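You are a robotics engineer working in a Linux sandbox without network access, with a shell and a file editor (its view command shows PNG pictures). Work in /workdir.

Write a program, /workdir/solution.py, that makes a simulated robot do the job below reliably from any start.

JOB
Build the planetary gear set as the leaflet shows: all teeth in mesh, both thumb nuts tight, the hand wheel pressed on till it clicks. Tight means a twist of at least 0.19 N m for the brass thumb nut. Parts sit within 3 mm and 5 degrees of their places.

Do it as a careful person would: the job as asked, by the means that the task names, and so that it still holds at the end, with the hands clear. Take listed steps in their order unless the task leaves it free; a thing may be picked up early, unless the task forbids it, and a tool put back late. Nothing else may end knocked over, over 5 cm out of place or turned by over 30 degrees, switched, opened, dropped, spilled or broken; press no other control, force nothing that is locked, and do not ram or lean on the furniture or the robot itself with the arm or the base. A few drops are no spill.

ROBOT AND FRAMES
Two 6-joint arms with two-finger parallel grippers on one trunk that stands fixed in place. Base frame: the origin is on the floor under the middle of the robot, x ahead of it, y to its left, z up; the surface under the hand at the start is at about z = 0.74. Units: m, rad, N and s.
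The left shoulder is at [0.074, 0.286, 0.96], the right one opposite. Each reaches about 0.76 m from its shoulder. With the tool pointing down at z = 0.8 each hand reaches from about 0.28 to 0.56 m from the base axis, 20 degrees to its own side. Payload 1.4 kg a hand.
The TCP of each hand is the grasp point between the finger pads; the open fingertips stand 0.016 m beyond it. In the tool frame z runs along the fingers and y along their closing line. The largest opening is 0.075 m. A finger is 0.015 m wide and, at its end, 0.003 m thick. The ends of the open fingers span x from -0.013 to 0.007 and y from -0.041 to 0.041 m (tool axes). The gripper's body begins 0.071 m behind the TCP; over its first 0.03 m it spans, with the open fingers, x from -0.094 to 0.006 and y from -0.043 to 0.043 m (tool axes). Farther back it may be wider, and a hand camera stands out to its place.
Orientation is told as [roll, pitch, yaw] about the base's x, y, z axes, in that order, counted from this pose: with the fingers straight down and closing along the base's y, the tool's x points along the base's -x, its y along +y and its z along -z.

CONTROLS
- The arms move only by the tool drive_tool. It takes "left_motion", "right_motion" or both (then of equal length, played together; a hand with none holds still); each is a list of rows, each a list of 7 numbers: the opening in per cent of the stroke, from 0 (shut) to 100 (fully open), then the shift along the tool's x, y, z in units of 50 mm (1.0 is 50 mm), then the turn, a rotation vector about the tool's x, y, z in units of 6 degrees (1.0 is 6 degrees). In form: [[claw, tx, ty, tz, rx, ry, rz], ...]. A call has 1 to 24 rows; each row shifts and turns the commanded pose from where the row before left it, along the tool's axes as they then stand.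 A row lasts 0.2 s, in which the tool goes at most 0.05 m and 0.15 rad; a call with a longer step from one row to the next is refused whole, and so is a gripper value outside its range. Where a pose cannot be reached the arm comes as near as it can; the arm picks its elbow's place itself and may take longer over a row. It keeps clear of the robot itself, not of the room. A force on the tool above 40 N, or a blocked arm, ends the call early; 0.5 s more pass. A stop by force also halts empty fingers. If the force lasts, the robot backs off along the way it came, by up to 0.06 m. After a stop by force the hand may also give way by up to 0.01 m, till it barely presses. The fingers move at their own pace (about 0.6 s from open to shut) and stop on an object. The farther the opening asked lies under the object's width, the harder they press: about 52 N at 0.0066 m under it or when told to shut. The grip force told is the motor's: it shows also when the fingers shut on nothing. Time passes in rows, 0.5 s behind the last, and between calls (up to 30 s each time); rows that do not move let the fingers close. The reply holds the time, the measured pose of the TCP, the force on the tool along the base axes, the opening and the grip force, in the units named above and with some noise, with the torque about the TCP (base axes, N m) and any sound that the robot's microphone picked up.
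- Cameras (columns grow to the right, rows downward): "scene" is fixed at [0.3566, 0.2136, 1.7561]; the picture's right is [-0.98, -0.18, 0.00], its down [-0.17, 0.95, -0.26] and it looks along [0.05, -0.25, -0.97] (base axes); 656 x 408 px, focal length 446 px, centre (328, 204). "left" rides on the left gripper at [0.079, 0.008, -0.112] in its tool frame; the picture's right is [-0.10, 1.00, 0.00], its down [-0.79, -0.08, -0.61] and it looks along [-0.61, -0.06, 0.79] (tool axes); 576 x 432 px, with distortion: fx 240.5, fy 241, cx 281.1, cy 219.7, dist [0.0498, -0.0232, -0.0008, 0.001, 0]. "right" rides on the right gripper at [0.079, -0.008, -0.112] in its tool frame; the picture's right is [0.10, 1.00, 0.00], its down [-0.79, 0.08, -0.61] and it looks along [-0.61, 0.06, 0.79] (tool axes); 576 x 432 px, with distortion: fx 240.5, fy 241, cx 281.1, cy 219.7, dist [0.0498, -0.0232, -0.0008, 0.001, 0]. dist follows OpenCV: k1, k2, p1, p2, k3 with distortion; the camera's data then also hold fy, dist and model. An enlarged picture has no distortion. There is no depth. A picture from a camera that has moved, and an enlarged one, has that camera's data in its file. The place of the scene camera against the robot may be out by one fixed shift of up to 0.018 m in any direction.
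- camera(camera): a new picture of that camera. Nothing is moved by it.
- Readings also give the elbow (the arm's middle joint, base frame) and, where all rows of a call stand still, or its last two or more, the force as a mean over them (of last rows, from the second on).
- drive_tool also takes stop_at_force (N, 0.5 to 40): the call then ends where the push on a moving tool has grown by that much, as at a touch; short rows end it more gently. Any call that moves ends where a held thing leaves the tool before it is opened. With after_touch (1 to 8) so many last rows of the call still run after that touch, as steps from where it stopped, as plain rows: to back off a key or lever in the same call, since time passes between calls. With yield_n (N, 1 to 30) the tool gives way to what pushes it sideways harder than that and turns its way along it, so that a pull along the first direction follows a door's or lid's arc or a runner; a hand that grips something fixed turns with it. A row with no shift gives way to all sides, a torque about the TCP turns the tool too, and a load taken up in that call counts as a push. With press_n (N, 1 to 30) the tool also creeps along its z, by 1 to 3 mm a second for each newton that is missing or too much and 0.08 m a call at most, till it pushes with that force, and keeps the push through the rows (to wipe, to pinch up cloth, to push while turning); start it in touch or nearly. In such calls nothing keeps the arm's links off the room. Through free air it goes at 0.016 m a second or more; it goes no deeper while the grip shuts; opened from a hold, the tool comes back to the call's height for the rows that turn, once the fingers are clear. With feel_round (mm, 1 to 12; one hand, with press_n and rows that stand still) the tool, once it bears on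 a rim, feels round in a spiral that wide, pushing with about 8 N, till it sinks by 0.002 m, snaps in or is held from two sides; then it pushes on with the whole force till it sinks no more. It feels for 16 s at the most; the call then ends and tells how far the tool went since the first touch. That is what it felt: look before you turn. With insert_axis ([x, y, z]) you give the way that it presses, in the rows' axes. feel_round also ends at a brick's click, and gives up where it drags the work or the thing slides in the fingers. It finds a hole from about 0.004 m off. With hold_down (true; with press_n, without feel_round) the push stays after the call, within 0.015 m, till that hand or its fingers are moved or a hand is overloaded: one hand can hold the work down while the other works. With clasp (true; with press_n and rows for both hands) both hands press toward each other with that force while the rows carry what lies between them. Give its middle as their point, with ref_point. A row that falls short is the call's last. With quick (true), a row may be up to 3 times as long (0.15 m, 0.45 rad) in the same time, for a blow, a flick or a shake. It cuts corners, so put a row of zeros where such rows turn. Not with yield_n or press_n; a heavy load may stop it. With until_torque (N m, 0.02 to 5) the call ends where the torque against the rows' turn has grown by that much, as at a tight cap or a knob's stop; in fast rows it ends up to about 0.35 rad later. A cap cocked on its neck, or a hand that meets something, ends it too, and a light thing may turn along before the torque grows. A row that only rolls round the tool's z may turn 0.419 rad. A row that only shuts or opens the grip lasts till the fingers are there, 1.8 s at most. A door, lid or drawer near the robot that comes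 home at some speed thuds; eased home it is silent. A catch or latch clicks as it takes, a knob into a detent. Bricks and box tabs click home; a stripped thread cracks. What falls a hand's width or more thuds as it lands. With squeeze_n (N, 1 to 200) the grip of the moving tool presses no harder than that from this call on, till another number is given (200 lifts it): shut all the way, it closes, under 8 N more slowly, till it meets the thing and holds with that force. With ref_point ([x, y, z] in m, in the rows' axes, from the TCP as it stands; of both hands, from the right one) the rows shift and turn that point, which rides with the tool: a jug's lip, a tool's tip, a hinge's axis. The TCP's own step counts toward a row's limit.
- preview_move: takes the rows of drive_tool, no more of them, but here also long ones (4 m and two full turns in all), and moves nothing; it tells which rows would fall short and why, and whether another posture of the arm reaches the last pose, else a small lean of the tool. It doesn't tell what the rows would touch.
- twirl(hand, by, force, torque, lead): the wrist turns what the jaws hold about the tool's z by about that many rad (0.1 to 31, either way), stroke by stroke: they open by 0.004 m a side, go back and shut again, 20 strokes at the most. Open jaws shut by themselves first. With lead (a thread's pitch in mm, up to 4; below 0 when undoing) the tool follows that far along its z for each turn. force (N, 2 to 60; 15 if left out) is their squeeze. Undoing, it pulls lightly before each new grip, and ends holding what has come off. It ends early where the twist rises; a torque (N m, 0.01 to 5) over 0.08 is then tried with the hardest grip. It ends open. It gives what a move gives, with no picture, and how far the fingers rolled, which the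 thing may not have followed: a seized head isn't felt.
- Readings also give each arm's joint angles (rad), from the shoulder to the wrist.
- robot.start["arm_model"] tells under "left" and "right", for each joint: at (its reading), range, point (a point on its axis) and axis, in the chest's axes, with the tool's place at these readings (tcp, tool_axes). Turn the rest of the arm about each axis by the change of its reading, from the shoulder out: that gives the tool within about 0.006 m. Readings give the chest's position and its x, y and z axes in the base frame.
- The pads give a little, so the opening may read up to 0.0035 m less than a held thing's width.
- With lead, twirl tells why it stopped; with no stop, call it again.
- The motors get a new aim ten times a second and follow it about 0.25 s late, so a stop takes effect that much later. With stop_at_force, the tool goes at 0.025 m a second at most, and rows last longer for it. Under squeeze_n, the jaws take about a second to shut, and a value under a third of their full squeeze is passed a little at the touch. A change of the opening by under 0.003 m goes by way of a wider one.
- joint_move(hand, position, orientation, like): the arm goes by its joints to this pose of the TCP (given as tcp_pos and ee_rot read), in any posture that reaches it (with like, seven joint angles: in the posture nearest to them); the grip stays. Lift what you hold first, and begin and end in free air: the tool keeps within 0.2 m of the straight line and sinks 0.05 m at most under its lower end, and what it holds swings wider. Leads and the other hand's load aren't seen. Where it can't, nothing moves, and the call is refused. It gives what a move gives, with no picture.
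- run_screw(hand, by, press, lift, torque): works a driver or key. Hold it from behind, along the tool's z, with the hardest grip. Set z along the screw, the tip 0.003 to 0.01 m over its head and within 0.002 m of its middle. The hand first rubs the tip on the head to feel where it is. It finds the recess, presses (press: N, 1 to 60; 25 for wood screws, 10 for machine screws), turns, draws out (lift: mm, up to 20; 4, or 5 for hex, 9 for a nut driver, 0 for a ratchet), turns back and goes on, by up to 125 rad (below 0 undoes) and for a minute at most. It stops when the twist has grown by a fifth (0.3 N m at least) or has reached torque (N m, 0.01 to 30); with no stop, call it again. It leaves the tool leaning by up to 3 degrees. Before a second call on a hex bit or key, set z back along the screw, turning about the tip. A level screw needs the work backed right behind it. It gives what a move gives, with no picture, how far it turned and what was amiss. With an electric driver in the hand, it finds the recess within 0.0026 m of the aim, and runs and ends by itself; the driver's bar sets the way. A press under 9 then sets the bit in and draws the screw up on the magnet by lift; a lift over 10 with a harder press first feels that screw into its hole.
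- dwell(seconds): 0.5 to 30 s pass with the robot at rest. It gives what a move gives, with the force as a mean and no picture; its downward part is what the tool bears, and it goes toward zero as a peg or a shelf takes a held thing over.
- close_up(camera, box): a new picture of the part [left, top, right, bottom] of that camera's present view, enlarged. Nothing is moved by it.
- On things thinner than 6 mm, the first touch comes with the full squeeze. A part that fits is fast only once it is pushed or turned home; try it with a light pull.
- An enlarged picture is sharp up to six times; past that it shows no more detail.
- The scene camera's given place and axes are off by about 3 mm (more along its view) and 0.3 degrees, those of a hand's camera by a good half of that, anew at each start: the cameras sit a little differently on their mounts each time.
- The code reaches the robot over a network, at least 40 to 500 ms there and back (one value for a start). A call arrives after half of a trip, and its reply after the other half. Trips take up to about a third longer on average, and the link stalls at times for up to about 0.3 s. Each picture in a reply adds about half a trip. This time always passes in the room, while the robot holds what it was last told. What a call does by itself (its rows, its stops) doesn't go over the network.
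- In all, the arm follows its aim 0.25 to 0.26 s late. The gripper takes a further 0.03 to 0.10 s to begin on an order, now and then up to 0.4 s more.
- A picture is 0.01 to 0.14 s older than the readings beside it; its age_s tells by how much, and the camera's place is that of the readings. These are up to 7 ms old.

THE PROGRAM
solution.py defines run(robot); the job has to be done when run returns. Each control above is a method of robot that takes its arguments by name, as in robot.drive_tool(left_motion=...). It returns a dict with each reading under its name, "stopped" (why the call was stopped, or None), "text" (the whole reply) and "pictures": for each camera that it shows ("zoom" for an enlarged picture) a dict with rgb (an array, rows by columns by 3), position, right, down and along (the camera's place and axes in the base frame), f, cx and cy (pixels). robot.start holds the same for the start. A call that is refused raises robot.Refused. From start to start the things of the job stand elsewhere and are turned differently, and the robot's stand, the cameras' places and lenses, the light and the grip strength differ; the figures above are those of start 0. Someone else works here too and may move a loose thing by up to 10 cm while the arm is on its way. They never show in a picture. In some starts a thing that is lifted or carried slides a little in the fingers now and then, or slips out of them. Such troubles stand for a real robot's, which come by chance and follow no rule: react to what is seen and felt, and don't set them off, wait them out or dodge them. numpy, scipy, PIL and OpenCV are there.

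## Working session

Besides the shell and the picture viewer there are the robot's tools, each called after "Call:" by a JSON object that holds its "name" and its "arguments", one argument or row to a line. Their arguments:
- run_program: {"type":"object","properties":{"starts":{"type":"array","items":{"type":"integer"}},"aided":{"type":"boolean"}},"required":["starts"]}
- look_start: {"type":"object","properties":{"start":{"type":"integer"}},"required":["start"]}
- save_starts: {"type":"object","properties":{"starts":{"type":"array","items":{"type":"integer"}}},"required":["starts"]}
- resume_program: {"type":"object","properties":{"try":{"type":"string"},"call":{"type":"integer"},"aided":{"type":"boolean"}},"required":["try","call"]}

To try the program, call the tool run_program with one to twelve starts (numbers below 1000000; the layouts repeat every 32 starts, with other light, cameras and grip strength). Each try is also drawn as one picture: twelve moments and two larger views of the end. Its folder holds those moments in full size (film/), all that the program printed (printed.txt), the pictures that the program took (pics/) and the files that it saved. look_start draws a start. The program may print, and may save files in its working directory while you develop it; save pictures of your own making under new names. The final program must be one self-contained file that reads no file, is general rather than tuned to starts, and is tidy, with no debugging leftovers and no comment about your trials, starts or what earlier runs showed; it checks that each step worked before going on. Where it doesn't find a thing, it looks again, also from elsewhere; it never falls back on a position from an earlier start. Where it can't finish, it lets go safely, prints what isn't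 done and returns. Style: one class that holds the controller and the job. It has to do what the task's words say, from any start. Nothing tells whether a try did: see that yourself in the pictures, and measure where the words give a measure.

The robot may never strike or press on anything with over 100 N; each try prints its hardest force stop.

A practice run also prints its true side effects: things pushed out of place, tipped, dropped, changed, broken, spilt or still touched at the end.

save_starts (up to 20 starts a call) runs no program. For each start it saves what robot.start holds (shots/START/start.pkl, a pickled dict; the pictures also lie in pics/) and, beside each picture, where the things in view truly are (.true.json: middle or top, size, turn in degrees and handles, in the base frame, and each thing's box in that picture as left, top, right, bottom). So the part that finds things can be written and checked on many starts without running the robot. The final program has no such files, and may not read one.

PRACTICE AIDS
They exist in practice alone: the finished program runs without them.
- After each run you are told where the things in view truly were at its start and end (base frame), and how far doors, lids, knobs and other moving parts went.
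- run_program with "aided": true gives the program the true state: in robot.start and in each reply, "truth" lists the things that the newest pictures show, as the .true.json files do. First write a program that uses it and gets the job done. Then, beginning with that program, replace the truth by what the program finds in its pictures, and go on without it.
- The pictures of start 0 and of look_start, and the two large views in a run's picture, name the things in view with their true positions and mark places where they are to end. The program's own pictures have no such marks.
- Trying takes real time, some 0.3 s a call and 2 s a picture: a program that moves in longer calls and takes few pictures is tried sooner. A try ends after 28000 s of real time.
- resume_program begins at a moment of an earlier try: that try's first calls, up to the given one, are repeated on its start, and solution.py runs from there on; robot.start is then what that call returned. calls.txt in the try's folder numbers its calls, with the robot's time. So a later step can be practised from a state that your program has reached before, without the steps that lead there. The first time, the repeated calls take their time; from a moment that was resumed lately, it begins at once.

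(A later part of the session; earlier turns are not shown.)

```bash
cd /workdir; cat src/d_dev.py; cat src/cfg.py; cat src/mk.sh; cat dev/go.sh dev/exp.sh dev/vw.py dev/sub.py; ls dev
```

```text
# ======================================================================== DEV
import json as _json, pickle as _pk, sys as _sys, os as _os, time as _time, traceback as _tb, glob as _glob
np.set_printoptions(precision=1, suppress=True, linewidth=200)
_KINDS = [PLATE] + LEAFLET_ORDER + [HOOK]
class _P(_pk.Pickler):
    def persistent_id(s, o):
        for i, k in enumerate(_KINDS):
            if o is k or (isinstance(o, Record) and getattr(o, 'name', 0) == 'plate' and i == 0): return i
class _U(_pk.Unpickler):
    def persistent_load(s, i): return _KINDS[i]
def _mm(T): return f"({T[0,3]*1e3:.1f} {T[1,3]*1e3:.1f} {T[2,3]*1e3:.1f} yaw {heading(T)/DEG:.1f} lean {lean(T)/DEG:.1f})"
_DEV = Record(truth=None, n=0, views=[], times={}, last=[])
_find, _fit, _make_view = find, fit, make_view
def make_view(picture, T, cast):
    v = _make_view(picture, T, cast); v.n = _DEV.n; v.cast = cast; v.pic = {k: x for k, x in picture.items() if k != 'rgb'}; return v
def _logview(tag, view, args):
    _os.makedirs('v', exist_ok=True)
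    with open(f'v/{view.n:03d}_{len(_DEV.views)}.pkl', 'wb') as f:
        _P(f).dump(dict(tag=tag, n=view.n, pic=view.pic, pose=view.pose, cast=view.cast, clear=np.packbits(view.clear > 0.5), shape=view.clear.shape, args=args))
    _DEV.views.append(0)
_find_fallen = find_fallen
def find_fallen(view, part, reach, others, axis):
    _DEV.quiet = True
    try: r = _find_fallen(view, part, reach, others, axis)
    finally: _DEV.quiet = False
    _logview('fallen', view, (Record(**vars(part)), None, reach, axis, others, r))
    print(f"   [{view.n}] FALLEN {part.kind.name} {r.share:.2f}/{r.count} at {_mm(r.pose)} low {corners(r.kind.solids, r.pose)[:,2].min()*1e3:.1f}{_true(r)}")
    return r
def find(view, thing, sigma, reach, others=()):
    r = _find(view, thing, sigma, reach, others); angles = None
    if getattr(_DEV, 'quiet', 0): return r
    _logview('find', view, (thing, sigma, reach, angles, others, r))
    D = inv(thing.pose) @ r.pose
    print(f"   [{view.n}] {thing.kind.name} {r.share:.2f}/{r.count} d {(r.pose-thing.pose)[:3,3]*1e3} r {rotvec(D)/DEG} at {_mm(r.pose)}{_true(r)}")
    return r
def fit(view, k, guess, sigma, *a, **kw):
    r = _fit(view, k, guess, sigma, *a, **kw)
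    if sigma[0] == 0.5: _DEV.last = (_DEV.last + [f"{r.share:.2f}/{r.shown}"])[-5:]
    return r
def _true(r):
    try:
        c = apply(r.pose, [0, 0, r.kind.height / 2]); L = _DEV.truth if isinstance(_DEV.truth, list) else _DEV.truth['things']
        t = min((t for t in L if r.kind.name in t['name']), key=lambda t: np.linalg.norm(c - t['centre']))
        return f" TRUE {(t['centre'] - c) * 1e3} tilt {t['tilt']}"
    except Exception: return ''
class Dev(GearSetBuilder):
    def call(self, tool, **a):
        _DEV.n += 1
        t0, c0 = _time.time(), self.state.get('clock', 0)
        r = GearSetBuilder.call(self, tool, **a)
        e = _DEV.times.setdefault(tool, [0, 0, 0]); e[0] += 1; e[1] += _time.time() - t0; e[2] += self.state.get('clock', 0) - c0
        t = r.get('text', '')
        if r.get('truth') and r.get('pictures'):
            _DEV.truth = r['truth']
            with open('truth.txt', 'a') as f: print(_json.dumps([_DEV.n, r.get('clock'), r['truth']]), file=f)
        if r.get('stopped') or any(w in t.lower() for w in ('sound', 'hear', 'click', 'thud', 'crack', 'short')): print(f"   [{_DEV.n}] !! {r.get('stopped')} | {[l for l in t.splitlines() if not l.startswith(('left_', 'right_', 'clock', 'chest'))]}")
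        return r
    def save(self):
        with open(f'state_{_DEV.n:04d}.pkl', 'wb') as f:
            d = {k: v for k, v in self.__dict__.items() if k != 'robot' and not callable(v)}
            d['state'] = {k: v for k, v in d['state'].items() if k != 'pictures'}
            d['room'] = None if self.room is None else self.room.astype(np.float16)
            _P(f).dump(d)
    @classmethod
    def load(cls, robot, path):
        self = cls.__new__(cls); self.__dict__.update(_U(open(path, 'rb')).load()); self.robot = robot
        if self.room is not None: self.room = self.room.astype(np.float32)
        for a in self.arms: a.adrift = getattr(a, 'adrift', False)
        for k, v in GearSetBuilder(robot).__dict__.items() if 'scene' in robot.start.get('pictures', {}) and 'left' in robot.start['pictures'] else (): self.__dict__.setdefault(k, v)
        _DEV.n = int(path[-8:-4]); return self
def _trace(name, show=lambda s, r, *a, **k: ''):
    f = getattr(GearSetBuilder, name)
    def g(self, *a, **k):
        t0 = _time.process_time(); n0 = _DEV.n
        r = f(self, *a, **k)
        print(f"[{n0}-{_DEV.n}] {name} {show(self, r, *a, **k)} cpu {_time.process_time()-t0:.1f}", flush=True); return r
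    setattr(Dev, name, g)
_trace('survey', lambda s, r: _mm(s.plate.pose) + ' ' + ' '.join(f"{p.kind.name[:2]}({p.pose[0,3]*1e3:.0f},{p.pose[1,3]*1e3:.0f}|{p.score:.2f})" for p in s.loose))
_trace('calibrate_arm', lambda s, r, a: f"{a.name} base {a.errors[:3]*1e3} {a.errors[3:6]/DEG} q {a.errors[6:12]/DEG} sag {a.errors[12:15]/DEG} cam {a.errors[15:18]*1e3} {a.errors[18:]/DEG}")
_trace('pick', lambda s, r, p, t: f"{p.kind.name} {r.arm.name} tilt {180-lean(r.grasp)/DEG:.0f} cost {r.cost:.1f} w {s.width(r.arm)*1e3:.1f}")
_trace('settle', lambda s, r, a, T, **k: f"err {(s.where(a)-T)[:3,3]*1e3} {turn_between(s.where(a),T)/DEG:.1f} lead {s.lead(a)*1e3}")
_trace('lower', lambda s, r, a, T, *x, **k: f"{r} err {(s.where(a)-T)[:3,3]*1e3} {turn_between(s.where(a),T)/DEG:.1f} lead {s.lead(a)*1e3} F {s.state[a.name+'_contact_force']}")
_trace('plan_stroke', lambda s, r, n: f"{s.trial} n {len(r[1])} r {radius(r[0], s.nut_place(n))*1e3:.0f}")
_trace('sits', lambda s, r, a, n: f"{n.kind.name} {r} {_DEV.last}")
_trace('stroke', lambda s, r, a, n, k, **_: f"{r} z {(s.where(a)-s.plate.pose@n.seat)[2,3]*1e3:.1f} est {(n.pose-n.seat)[2,3]*1e3:.1f} M {s.state[a.name+'_moment']} F {s.state[a.name+'_contact_force']}")
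_trace('descend', lambda s, r, a, T, h: f"err {(s.where(a)-raised(T,h[-1]*MM))[:3,3]*1e3} {turn_between(s.where(a),T)/DEG:.1f} lead {s.lead(a)*1e3}")
_trace('insert', lambda s, r, a, seat: f"{a.load.kind.name} {s.trial} elbow {joints_for(a,s.where(a))[2]:.2f} t {s.state['clock']}")
_trace('press_home', lambda s, r, a, c: f"F {s.state[a.name+'_contact_force']} w {s.width(a)*1e3:.1f}")
_trace('take', lambda s, r, p, plan: f"{p.kind.name} lean {lean(p.pose)/DEG:.0f} {plan.key} cost {plan.cost:.1f} w {s.width(plan.arm)*1e3:.1f}")
_trace('put_down', lambda s, r, a, place: f"{_mm(place)} tool {to_cylinder(a, s.where(a))[3:]/DEG} r {radius(a, place)*1e3:.0f}")
_trace('work_place', lambda s, r: _mm(r) + f" strain {s.strain(r):.2f}")
_trace('free_spot', lambda s, r, p, *a, **k: p.kind.name + ' ' + _mm(next(iter(r.values()))[1]))
_trace('drag', lambda s, r, t, k, d: f"{k.name} {d*1e3} {_mm(t.pose)}")
def run(robot):
    out, _sys.stdout = _sys.stdout, open('log.txt', 'w', buffering=1)
    cfg = {}
    exec(open('/workdir/src/cfg.py').read(), globals(), cfg)
    d = Dev.load(robot, cfg['STATE']) if cfg.get('STATE') else Dev(robot)
    t0 = _time.time()
    try: cfg['main'](d)
    except Exception: _tb.print_exc(file=_sys.stdout); print('CRASH', file=out); d.save()
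    finally: _sys.stdout = out; print('fitted', len(d.fitted), 'troubles', d.troubles, 'MB', __import__('resource').getrusage(0).ru_maxrss // 1024, 'TIMES', {k: np.round(v).tolist() for k, v in _DEV.times.items()}, 'cpu', round(_time.process_time()), 'wall', round(_time.time() - t0), _time.strftime('%H:%M:%S', _time.gmtime(t0)))
STATE=None; END=1797983870
def main(d,END=END):
    d.troubles=0
    rng=np.random.default_rng(int(abs(d.arms[0].mount[0,3])*1e7+d.state["clock"]*10+abs(d.state["right_tcp_pos"][1])*1e6))
    plan=set(int(x) for x in rng.choice(12,2,replace=False)); print('DROPS AT',plan)
    align=d.align
    def dropping(arm,seat):
        if len(d.fitted) in plan:
            plan.discard(len(d.fitted))
            a,b=to_cylinder(arm,d.where(arm)),to_cylinder(arm,d.plate.pose@seat@inv(arm.load.pose)); t=min(1,rng.uniform(0.1,1.1))
            d.travel(arm,d.aloft(arm,from_cylinder(arm,a+(b-a)*t)),rest=0)
            print('DROP',arm.load.kind.name,'t %.2f'%t,_mm(d.held(arm)[0].pose),'from plate %.0f'%(1e3*gap(d.held(arm)[0].pose,d.plate.pose)))
            d.set_jaws(arm,min(STROKE,arm.load.width+0.012)); d.lose_load(arm)
        return align(arm,seat)
    d.align=dropping
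    for i in range(90):
        d.save(); print('STATE',_DEV.n,'t',d.state['clock'],_time.strftime('%H:%M:%S'))
        if _time.time()>END: print('OUT OF TIME'); break
        try:
            if d.attempt(d.step): print('FINISHED'); break
        except Exception:
            _tb.print_exc(file=_sys.stdout); d.troubles+=3; d.upset=True
        if d.troubles>=14: break
    d.save(); print('STATE',_DEV.n,'t',d.state['clock'])
cd /workdir/src; cat a_base.py b_vision.py c_job.py > final.py; if [ "$1" = final ]; then cp final.py ../solution.py; else cat final.py d_dev.py > ../solution.py; fi; python3 -c "import ast;ast.parse(open('../solution.py').read())"
#!/bin/sh
# go.sh RUN:START CALL STEPS MAXTROUBLES MINUTES
if [ "$1" = 0 ]; then S=None; else S="'/workdir/runs/$(printf %03d ${1%%:*})_start${1##*:}/state_$(printf %04d $2).pkl'"; fi
cat > /workdir/src/cfg.py <<EOT
STATE=$S
def main(d):
    d.troubles=0
    for i in range($3):
        d.save(); print('STATE',_DEV.n,'t',d.state['clock'],_time.strftime('%H:%M:%S'))
        if _time.time()>$(( $(date +%s) + 60*${5:-70} )): print('OUT OF TIME'); break
        try:
            if d.attempt(d.step): print('FINISHED'); break
        except Exception:
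            _tb.print_exc(file=_sys.stdout); d.troubles+=3
        if d.troubles>=${4:-4}: break
    d.save(); print('STATE',_DEV.n,'t',d.state['clock'])
EOT
sh /workdir/src/mk.sh
#!/bin/sh
# exp.sh FILE RUN:START CALL MINUTES
if [ "$2" = 0 ]; then S=None; else S="'/workdir/runs/$(printf %03d ${2%%:*})_start${2##*:}/state_$(printf %04d $3).pkl'"; fi
(echo "STATE=$S; END=$(( $(date +%s) + 60*$4 ))"; cat /workdir/dev/$1.py) > /workdir/src/cfg.py; sh /workdir/src/mk.sh
import sys, glob, json, pickle, os
sys.path.insert(0,'/workdir/dev')
from mont import mont
exec(open('/workdir/src/a_base.py').read()+open('/workdir/src/b_vision.py').read()+open('/workdir/src/c_job.py').read())
np.set_printoptions(precision=1, suppress=True, linewidth=200)
KINDS=[PLATE]+LEAFLET_ORDER+[HOOK]
class U(pickle.Unpickler):
    def persistent_load(s,i): return KINDS[i]
def rundir(run):
    r,_,s=str(run).partition(':'); return glob.glob(f'/workdir/runs/{int(r):03d}_start{s or "*"}')[0]
_idx={}
def picture(run,pic):
    d=rundir(run)
    if d not in _idx: _idx[d]=[(f,json.load(open(f))) for f in sorted(glob.glob(d+'/pics/*_zoom.json'))]
    def dist(j): return abs(j['cx']-pic['cx'])+abs(j['cy']-pic['cy'])+abs(j['f']-pic['f'])+1e4*np.abs(np.array(j['position'])-pic['position']).sum()+1e4*np.abs(np.array(j['right'])-pic['right']).sum()+100*abs(j.get('age_s',0)-pic.get('age_s',0))
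    f,j=min(_idx[d],key=lambda a:dist(a[1]))
    return cv2.imread(f[:-4]+'png')[...,::-1].copy()
def load(run,call,k=0):
    f=sorted(glob.glob(f'{rundir(run)}/v/{int(call):03d}_*.pkl'),key=lambda f:int(f.split('_')[-1][:-4]))[k]
    d=U(open(f,'rb')).load()
    rgb=picture(run,d['pic'])
    v=make_view({**d['pic'],'rgb':rgb},d['pose'],d['cast']); v.rgb=rgb
    v.clear=np.unpackbits(d['clear'])[:d['shape'][0]*d['shape'][1]].reshape(d['shape']).astype(np.float32)
    return v,d['args']
def state(run,n):
    s=GearSetBuilder.__new__(GearSetBuilder); s.__dict__.update(U(open(f'{rundir(run)}/state_{int(n):04d}.pkl','rb')).load())
    if s.room is not None: s.room=s.room.astype(np.float32)
    return s
def overlay(view,solids,T,scale=1.0,others=(),o=None,reach=0.4,mask=None):
    if o is None:
        o=cv2.resize(cv2.cvtColor(view.rgb,cv2.COLOR_RGB2BGR),None,fx=scale,fy=scale,interpolation=cv2.INTER_CUBIC)
        cs,_=cv2.findContours(np.uint8(cv2.resize(view.clear,None,fx=scale,fy=scale)<0.5),cv2.RETR_LIST,cv2.CHAIN_APPROX_SIMPLE); cv2.drawContours(o,cs,-1,(0,255,255),1)
    m=measure(view,solids,T,reach*MM,mask,others)
    if m is None: return o
    for q,f,d,sc in zip(m.uv,m.found,m.miss,m.scale):
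        cv2.circle(o,tuple(np.int32(((q+0.5)*scale-0.5)*16)),12,(255,255,255) if (f>0.1 and abs(d)<2.2*np.hypot(1e-4,0.35/sc)) else (255,0,255),-1,16,4)
    return o
def mm(T): return f"({T[0,3]*1e3:.1f} {T[1,3]*1e3:.1f} {T[2,3]*1e3:.1f} yaw {heading(T)/DEG:.1f} lean {lean(T)/DEG:.1f})"
def shape_fit(views,Ts,make,g,free,reaches=(0.8,0.6,0.5,0.4,0.4),others=None,sig=(5,5,0.05,0.1,0.1,10),Gs=None):
    g=dict(g); Ts=list(Ts); n=len(views); T0=list(Gs or Ts); others=others or [()]*n
    K=1/(np.array(sig)*np.repeat([MM,DEG],3))**2
    for reach in reaches:
        model=make(g); alts=[make({**g,k:g[k]+0.001}) for k in free]; D=[]
        for v,T,G,o in zip(views,Ts,T0,others):
            m=measure(v,model,T,reach*MM,None,o); eye=apply(inv(T),v.pose[:3,3]); P=contour(model,eye)[0]
            idx=np.array([np.argmin(((P-p)**2).sum(1)) for p in m.P])
            B=np.array([((Pa[idx]-m.P)*m.normal).sum(1)/0.001 if len(Pa:=contour(a,eye)[0])==len(P) else 0*m.miss for a in alts]).T
            b=inv(T)@G; D.append((np.c_[m.normal,np.cross(m.P,m.normal),B],m,np.r_[b[:3,3],rotvec(b)]))
        x=np.zeros(6*n+len(free))
        for it in range(6):
            H=np.diag(np.r_[np.tile(K,n),np.ones(len(free))*4.]); bb=np.r_[np.concatenate([K*d[2] for d in D]),np.zeros(len(free))]; rs=[]
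            for i,(J,m,_) in enumerate(D):
                I=np.r_[6*i:6*i+6,6*n:len(x)]; r=m.miss-J@x[I]
                w=m.found*m.weight/(1+(r/(0.5*reach*MM))**2)**2/(1e-4)**2/8; rs.append(np.abs(r[m.found>0.3]))
                H[np.ix_(I,I)]+=J.T@(J*w[:,None]); bb[I]+=J.T@(w*m.miss)
            x=np.linalg.solve(H,bb)
        Ts=[T@twist(x[6*i:6*i+6]) for i,T in enumerate(Ts)]
        for k,v in zip(free,x[6*n:]): g[k]+=v
    sd=np.sqrt(np.diag(np.linalg.inv(H)))[6*n:]
    print('median res mm',np.round(np.median(np.concatenate(rs))*1e3,3),' '.join(f'{k}={g[k]:.2f}({s:.2f})' for k,s in zip(free,sd)))
    return Ts,g
def on_table(v,T,z=TABLE):
    e=v.pose[:3,3]; p=T[:3,3]; return level(pose(e+(p-e)*(z-e[2])/(p[2]-e[2]),T[:3,:3]))
if __name__=='__main__':
    run,cols,scale=sys.argv[1],int(sys.argv[2]),float(sys.argv[3]); ims=[]; labs=[]
    for a in sys.argv[4:]:
        c,_,k=a.partition('.'); v,(thing,sigma,reach,angles,others,r)=load(run,c,int(k or 0))
        ims.append(overlay(v,r.kind.solids,r.pose,scale,others)); labs.append(f'{a} {r.share:.2f}/{r.count}')
    mont(ims,'/workdir/pics/m.png',cols,1.0,labs)
def sub(f,a,b,n=1):
    s=open(f).read(); assert s.count(a)>=1,(f,a); assert n!=1 or s.count(a)==1,('many',f,a); open(f,'w').write(s.replace(a,b))
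A,B,C,D=['/workdir/src/%s.py'%n for n in('a_base','b_vision','c_job','d_dev')]
__pycache__
bench.py
cal0.py
cal0_left.pkl
cal0_right.pkl
cams.py
chk.py
ctx.sh
dbg.py
drift.py
exp.sh
exp_drop.py
exp_whole.py
fall.py
geo.py
go.sh
kin.py
lib.py
log.sh
masks.py
mont.py
onplate.py
park.py
plan.py
scn.py
show.py
sl.py
slides.py
slides2.py
src_before_r20
src_r20
src_r23
src_r24
src_r25
src_r25b
src_r28
stand.py
sub.py
surv.py
surv2.py
vis.py
vw.py
```

```bash
cd /workdir; cp -r src dev/src_r29; cat dev/park.py; cat dev/cams.py; cat dev/fall.py; cat dev/show.py; cat dev/scn.py; ls runs | tail -30
```

```text
import sys,re; sys.path.insert(0,'/workdir/dev')
from vw import *
seen={}
for f in glob.glob('/workdir/runs/*/pics/000_scene.json')+glob.glob('/workdir/shots/*/pics/*scene.json'):
    seen[int(re.search(r'(?:start|shots/)(\d+)/',f)[1])]=json.load(open(f))
def links(base,T):
    q=inverse(base,T); d=rot(z=q[0])
    sh=base+d@[SHOULDER,0,0]; el=sh+d@[UPPER_ARM*math.sin(q[1]),0,UPPER_ARM*math.cos(q[1])]
    wr=el+d@[FOREARM*math.sin(q[1]+q[2]),0,FOREARM*math.cos(q[1]+q[2])]
    P=[base-[0,0,0.08],sh,el,wr,apply(T,WRIST),apply(T,[-0.04,0,-0.04])]
    return np.vstack([np.linspace(a,b,10) for a,b in zip(P,P[1:])])
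G=np.array([[x,y,0.75] for x in np.arange(0.2,0.73,0.02) for y in np.arange(-0.38,0.5,0.02)])
def hidden(eye,P):
    D=G-eye; D/=np.linalg.norm(D,axis=1)[:,None]; V=P-eye
    return (((V*V).sum(1)-(D@V.T)**2).min(1)<0.06**2)
for s,j in sorted(seen.items(),key=lambda a:a[1]['position'][2]):
    eye=np.array(j['position']); out=[]
    for side in (1,-1):
        arm=Record(base=np.array([0.06,0.3*side,0.96]))
        h={(b,r):hidden(eye,links(arm.base,from_cylinder(arm,[side*b*DEG,r,0.95,0,0,0]))).mean()*100 for b in (75,90,100,110,0,-30) for r in (0.3,0.24)}
        if h[75,0.3]>1.5: out.append(('L' if side>0 else 'R')+' '+' '.join(f'{b}/{r}:{v:.0f}' for (b,r),v in h.items()))
    if out: print(s,eye.round(2).tolist(),*out)
import glob,json,re,numpy as np
seen={}
for f in glob.glob('/workdir/runs/*/pics/000_scene.json')+glob.glob('/workdir/shots/*/pics/*scene.json'):
    s=int(re.search(r'(?:start|shots/)(\d+)/',f)[1]); j=json.load(open(f)); seen[s]=j
for s,j in sorted(seen.items(),key=lambda a:a[1]['position'][2]):
    print(s,s%32,np.round(j['position'],2).tolist(),np.round(j['along'],2).tolist(),round(j['f']),round(2*j['cx']),round(2*j['cy']))
"""Re-runs find_fallen on logged views: fall.py RUN..."""
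import sys,time; sys.path.insert(0,'/workdir/dev')
from bench import *
def cases(run):
    TR=truths(run)
    for n,args in views(run):
        if args[1] is None: yield n,args,TR[n]
def truth_of(r,L):
    c=apply(r.pose,[0,0,r.kind.height/2]); L=[t for t in L if r.kind.name in t['name']]
    if not L: return np.full(3,np.nan),-1
    t=min(L,key=lambda t:np.linalg.norm(c-t['centre'])); return (t['centre']-c)*1e3,t['tilt']
if __name__=='__main__':
    for run in sys.argv[1:]:
        for n,(thing,_,reach,axis,others,r),L in cases(run):
            v,_=load(run,n); t0=time.process_time()
            if run.startswith('27'): thing=Record(kind=thing.kind,pose=level(r.pose@pose(r.kind.height/2*UP),TABLE))
            s=find_fallen(v,thing,reach,others,raised(thing.pose,0) if axis is None or axis.shape!=(4,4) else axis); d,t=truth_of(s,L)
            print(run,n,thing.kind.name[:6],f'old {r.share:.2f}/{r.count} {lean(r.pose)/DEG:.0f} | new {s.share:.2f}/{s.count} lean {lean(s.pose)/DEG:.0f} true {t} off {d} cpu {time.process_time()-t0:.1f}',flush=True)
"""show.py COLS SCALE run:start/call[.k] ..."""
import sys; sys.path.insert(0,'/workdir/dev')
from vw import *
cols,scale=int(sys.argv[1]),float(sys.argv[2]); ims=[]; labs=[]
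for a in sys.argv[3:]:
    run,_,c=a.partition('/'); c,_,k=c.partition('.'); v,(thing,sigma,reach,angles,others,r)=load(run,c,int(k or 0))
    ims.append(overlay(v,r.kind.solids,r.pose,scale,others)); labs.append(f'{a} {r.share:.2f}/{r.count}')
mont(ims,'/workdir/pics/m.png',cols,1.0,labs)
"""scn.py RUN:START NTH : the masks of a survey"""
import sys; sys.path.insert(0,'/workdir/dev')
from surv import *
for i,(n,s,views,T) in enumerate(surveys(sys.argv[1])):
    if i==int(sys.argv[2]): break
print(n,'cast',s.scene.cast.round(2).tolist())
ims=[v.rgb[...,::-1] for v in views]+[cv2.cvtColor(np.uint8(colour_mask(v,'mat')*127+128),cv2.COLOR_GRAY2BGR) for v in views]
mont(ims,'/workdir/pics/m.png',3,0.7,['']*6)
for t in T:
    uv=[(v,pixel(v,t['centre'])) for v in views]; uv=[(v,u) for v,u in uv if (u>0).all() and (u<v.size).all()]
    if uv: v,u=uv[0]; r,g,b=v.log[int(u[1])+(25 if 'plate' in t['name'] else 0),int(u[0])]; print(t['name'],'b-r %.2f g-r %.2f light %.2f'%(b-r,g-r,g-MAT_COLOUR[1]))
025_start6
025_start66
025_start69
025_start75
026_start100
026_start103
026_start105
026_start107
026_start96
026_start98
027_start103
027_start96
028_start100
028_start105
028_start107
028_start109
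028_start110
028_start98
029_start128
029_start129
029_start130
029_start131
029_start132
029_start133
029_start135
029_start136
029_start137
029_start138
029_start140
029_start142
```

```bash
cd /workdir; python3 dev/cams.py | awk 'NR<=14'; python3 dev/park.py; grep -v '^\[.*\(settle\|descend\|stroke\|lower\)' runs/029_start131/log.txt | sed -n '1,400p' | grep -n 'DROP\|FALLEN\|failed\|!!\|STATE' | head -80
```

```text
39 7 [0.3, 0.94, 1.1] [0.17, -0.95, -0.26] 560 656 408
194 2 [0.07, -0.64, 1.38] [0.49, 0.61, -0.62] 560 656 408
132 4 [-0.01, -1.03, 1.39] [0.41, 0.8, -0.43] 560 656 408
229 5 [0.28, -0.79, 1.46] [0.13, 0.75, -0.65] 512 656 408
196 4 [0.24, 0.65, 1.47] [0.29, -0.64, -0.71] 500 656 408
2 2 [0.27, -0.64, 1.48] [0.21, 0.7, -0.69] 484 656 408
6 6 [0.23, -0.57, 1.48] [0.27, 0.61, -0.75] 472 656 408
166 6 [0.2, -0.5, 1.54] [0.26, 0.57, -0.78] 418 656 408
165 5 [0.26, -0.71, 1.55] [0.17, 0.66, -0.74] 490 656 408
226 2 [0.23, -0.98, 1.61] [0.19, 0.78, -0.6] 560 656 408
206 14 [0.13, 0.25, 1.72] [0.33, -0.27, -0.91] 516 656 408
4 4 [0.11, -0.1, 1.72] [0.28, 0.1, -0.95] 372 656 408
230 6 [0.25, 0.32, 1.73] [0.13, -0.29, -0.95] 560 656 408
9 9 [0.6, 0.3, 1.74] [-0.07, -0.27, -0.96] 339 656 408
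194 [0.07, -0.64, 1.38] R 75/0.3:54 75/0.24:52 90/0.3:14 90/0.24:14 100/0.3:1 100/0.24:2 110/0.3:0 110/0.24:1 0/0.3:51 0/0.24:52 -30/0.3:35 -30/0.24:33
132 [-0.01, -1.03, 1.39] R 75/0.3:71 75/0.24:55 90/0.3:31 90/0.24:22 100/0.3:3 100/0.24:3 110/0.3:2 110/0.24:3 0/0.3:24 0/0.24:28 -30/0.3:19 -30/0.24:18
1:DROPS AT {9, 1}
2:STATE 0 t 0.0 22:25:19
33:STATE 69 t 138.3 22:28:49
44:STATE 93 t 174.5 22:29:42
51:STATE 115 t 211.6 22:30:36
62:STATE 141 t 252.1 22:31:31
69:STATE 161 t 287.5 22:32:17
85:STATE 200 t 351.5 22:33:40
92:DROP planet gear t 0.21 (383.6 -290.9 817.6 yaw 0.4 lean 0.3) from plate 165
93:A step has failed: the right hand has lost its hold.
94:STATE 218 t 381.6 22:34:16
96:   [227] FALLEN planet gear 0.91/320 at (382.0 -291.1 740.2 yaw 0.8 lean 0.1) low 740.1 TRUE [-0.  -4.  -0.2] tilt 0
97:STATE 227 t 394.2 22:34:39
111:STATE 261 t 440.7 22:35:51
125:STATE 293 t 483.9 22:36:55
139:STATE 326 t 528.6 22:38:07
149:STATE 352 t 571.3 22:38:55
163:STATE 387 t 614.5 22:40:08
177:STATE 419 t 663.5 22:41:39
191:STATE 462 t 725.5 22:43:32
201:STATE 488 t 769.4 22:44:18
215:STATE 537 t 833.2 22:45:59
229:STATE 588 t 904.2 22:47:54
236:DROP thumb nut t 0.53 (411.9 -198.7 811.7 yaw 23.0 lean 1.1) from plate 70
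237:A step has failed: the right hand has lost its hold.
238:STATE 607 t 934.2 22:48:24
239:   [609] !! None | ["right joints allow a turn about the tool's z of: [2.094, -1.92]", 'heard: thud, thud']
241:   [616] FALLEN thumb nut 0.89/81 at (380.7 -166.0 757.7 yaw -99.3 lean 114.5) low 740.3 TRUE [-37.4 -62.3  -7.8] tilt 0
242:A step has failed: the thumb nut cannot be gripped as it has fallen.
243:STATE 616 t 948.0 22:48:45
245:   [625] FALLEN thumb nut 0.78/178 at (387.5 -154.2 781.0 yaw -73.9 lean 57.2) low 772.9 TRUE [-50.4 -84.3 -37.8] tilt 0
247:A step has failed: the thumb nut is not where it was.
248:STATE 627 t 974.1 22:49:15
250:   [636] FALLEN thumb nut 0.78/180 at (387.7 -154.2 781.2 yaw -69.1 lean 58.7) low 772.8 TRUE [-50.7 -84.5 -37.8] tilt 0
253:   [647] !! stopped in row 2 (right hand): the force on the tool passed its limit at 43 N (the readings are from after the stop); the commanded pose is now the measured one | ["right joints allow a turn about the tool's z of: [2.793, -1.396]", 'stops so far: 1, the hardest at 43 N', 'stopped in row 2 (right hand): the force on the tool passed its limit at 43 N (the readings are from after the stop); the commanded pose is now the measured one']
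254:A step has failed: the fingers did not close on the thumb nut.
255:STATE 648 t 1007.9 22:49:49
257:   [659] FALLEN thumb nut 0.77/189 at (387.0 -155.2 782.6 yaw -67.8 lean 58.1) low 774.4 TRUE [-49.9 -83.4 -39.3] tilt 0
259:A step has failed: the thumb nut is not where it was.
260:STATE 663 t 1045.4 22:50:26
262:   [673] FALLEN thumb nut 0.82/223 at (384.9 -157.1 786.2 yaw -70.1 lean 56.6) low 778.3 TRUE [-47.9 -81.4 -43.1] tilt 0
264:A step has failed: the thumb nut is not where it was.
265:STATE 677 t 1082.3 22:51:10
267:   [687] FALLEN thumb nut 0.74/157 at (395.4 -154.4 777.7 yaw -55.7 lean 56.7) low 769.7 TRUE [-58.2 -84.2 -34.5] tilt 0
268:A step has failed: the thumb nut cannot be gripped as it has fallen.
269:STATE 687 t 1100.9 22:51:37
271:   [696] FALLEN thumb nut 0.70/152 at (395.0 -155.0 779.3 yaw -50.8 lean 60.5) low 770.5 TRUE [-57.9 -83.7 -35.7] tilt 0
272:A step has failed: the thumb nut cannot be gripped as it has fallen.
273:STATE 696 t 1120.5 22:52:06
275:   [705] FALLEN thumb nut 0.70/189 at (387.1 -158.8 784.6 yaw -42.4 lean 51.0) low 777.7 TRUE [-49.9 -79.3 -42. ] tilt 0
277:A step has failed: the thumb nut is not where it was.
278:STATE 709 t 1159.5 22:52:43
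280:   [719] FALLEN thumb nut 0.82/207 at (384.8 -155.0 781.9 yaw -28.5 lean 54.1) low 774.4 TRUE [-47.6 -83.3 -39. ] tilt 0
282:A step has failed: the thumb nut is not where it was.
283:STATE 723 t 1197.9 22:53:20
285:   [733] FALLEN thumb nut 0.77/210 at (380.5 -161.6 789.4 yaw -25.3 lean 49.6) low 782.9 TRUE [-43.3 -76.5 -47. ] tilt 0
287:A step has failed: the thumb nut is not where it was.
288:STATE 735 t 1224.9 22:53:47
290:   [744] FALLEN thumb nut 0.76/186 at (383.1 -162.6 787.6 yaw -32.5 lean 46.7) low 781.8 TRUE [-45.7 -75.2 -45.4] tilt 0
293:A step has failed: the fingers did not close on the thumb nut.
294:STATE 756 t 1258.2 22:54:30
296:   [765] FALLEN thumb nut 0.73/198 at (381.3 -159.1 786.4 yaw -25.4 lean 49.9) low 779.8 TRUE [-44.  -79.  -43.9] tilt 0
298:A step has failed: the thumb nut is not where it was.
299:STATE 767 t 1283.0
```

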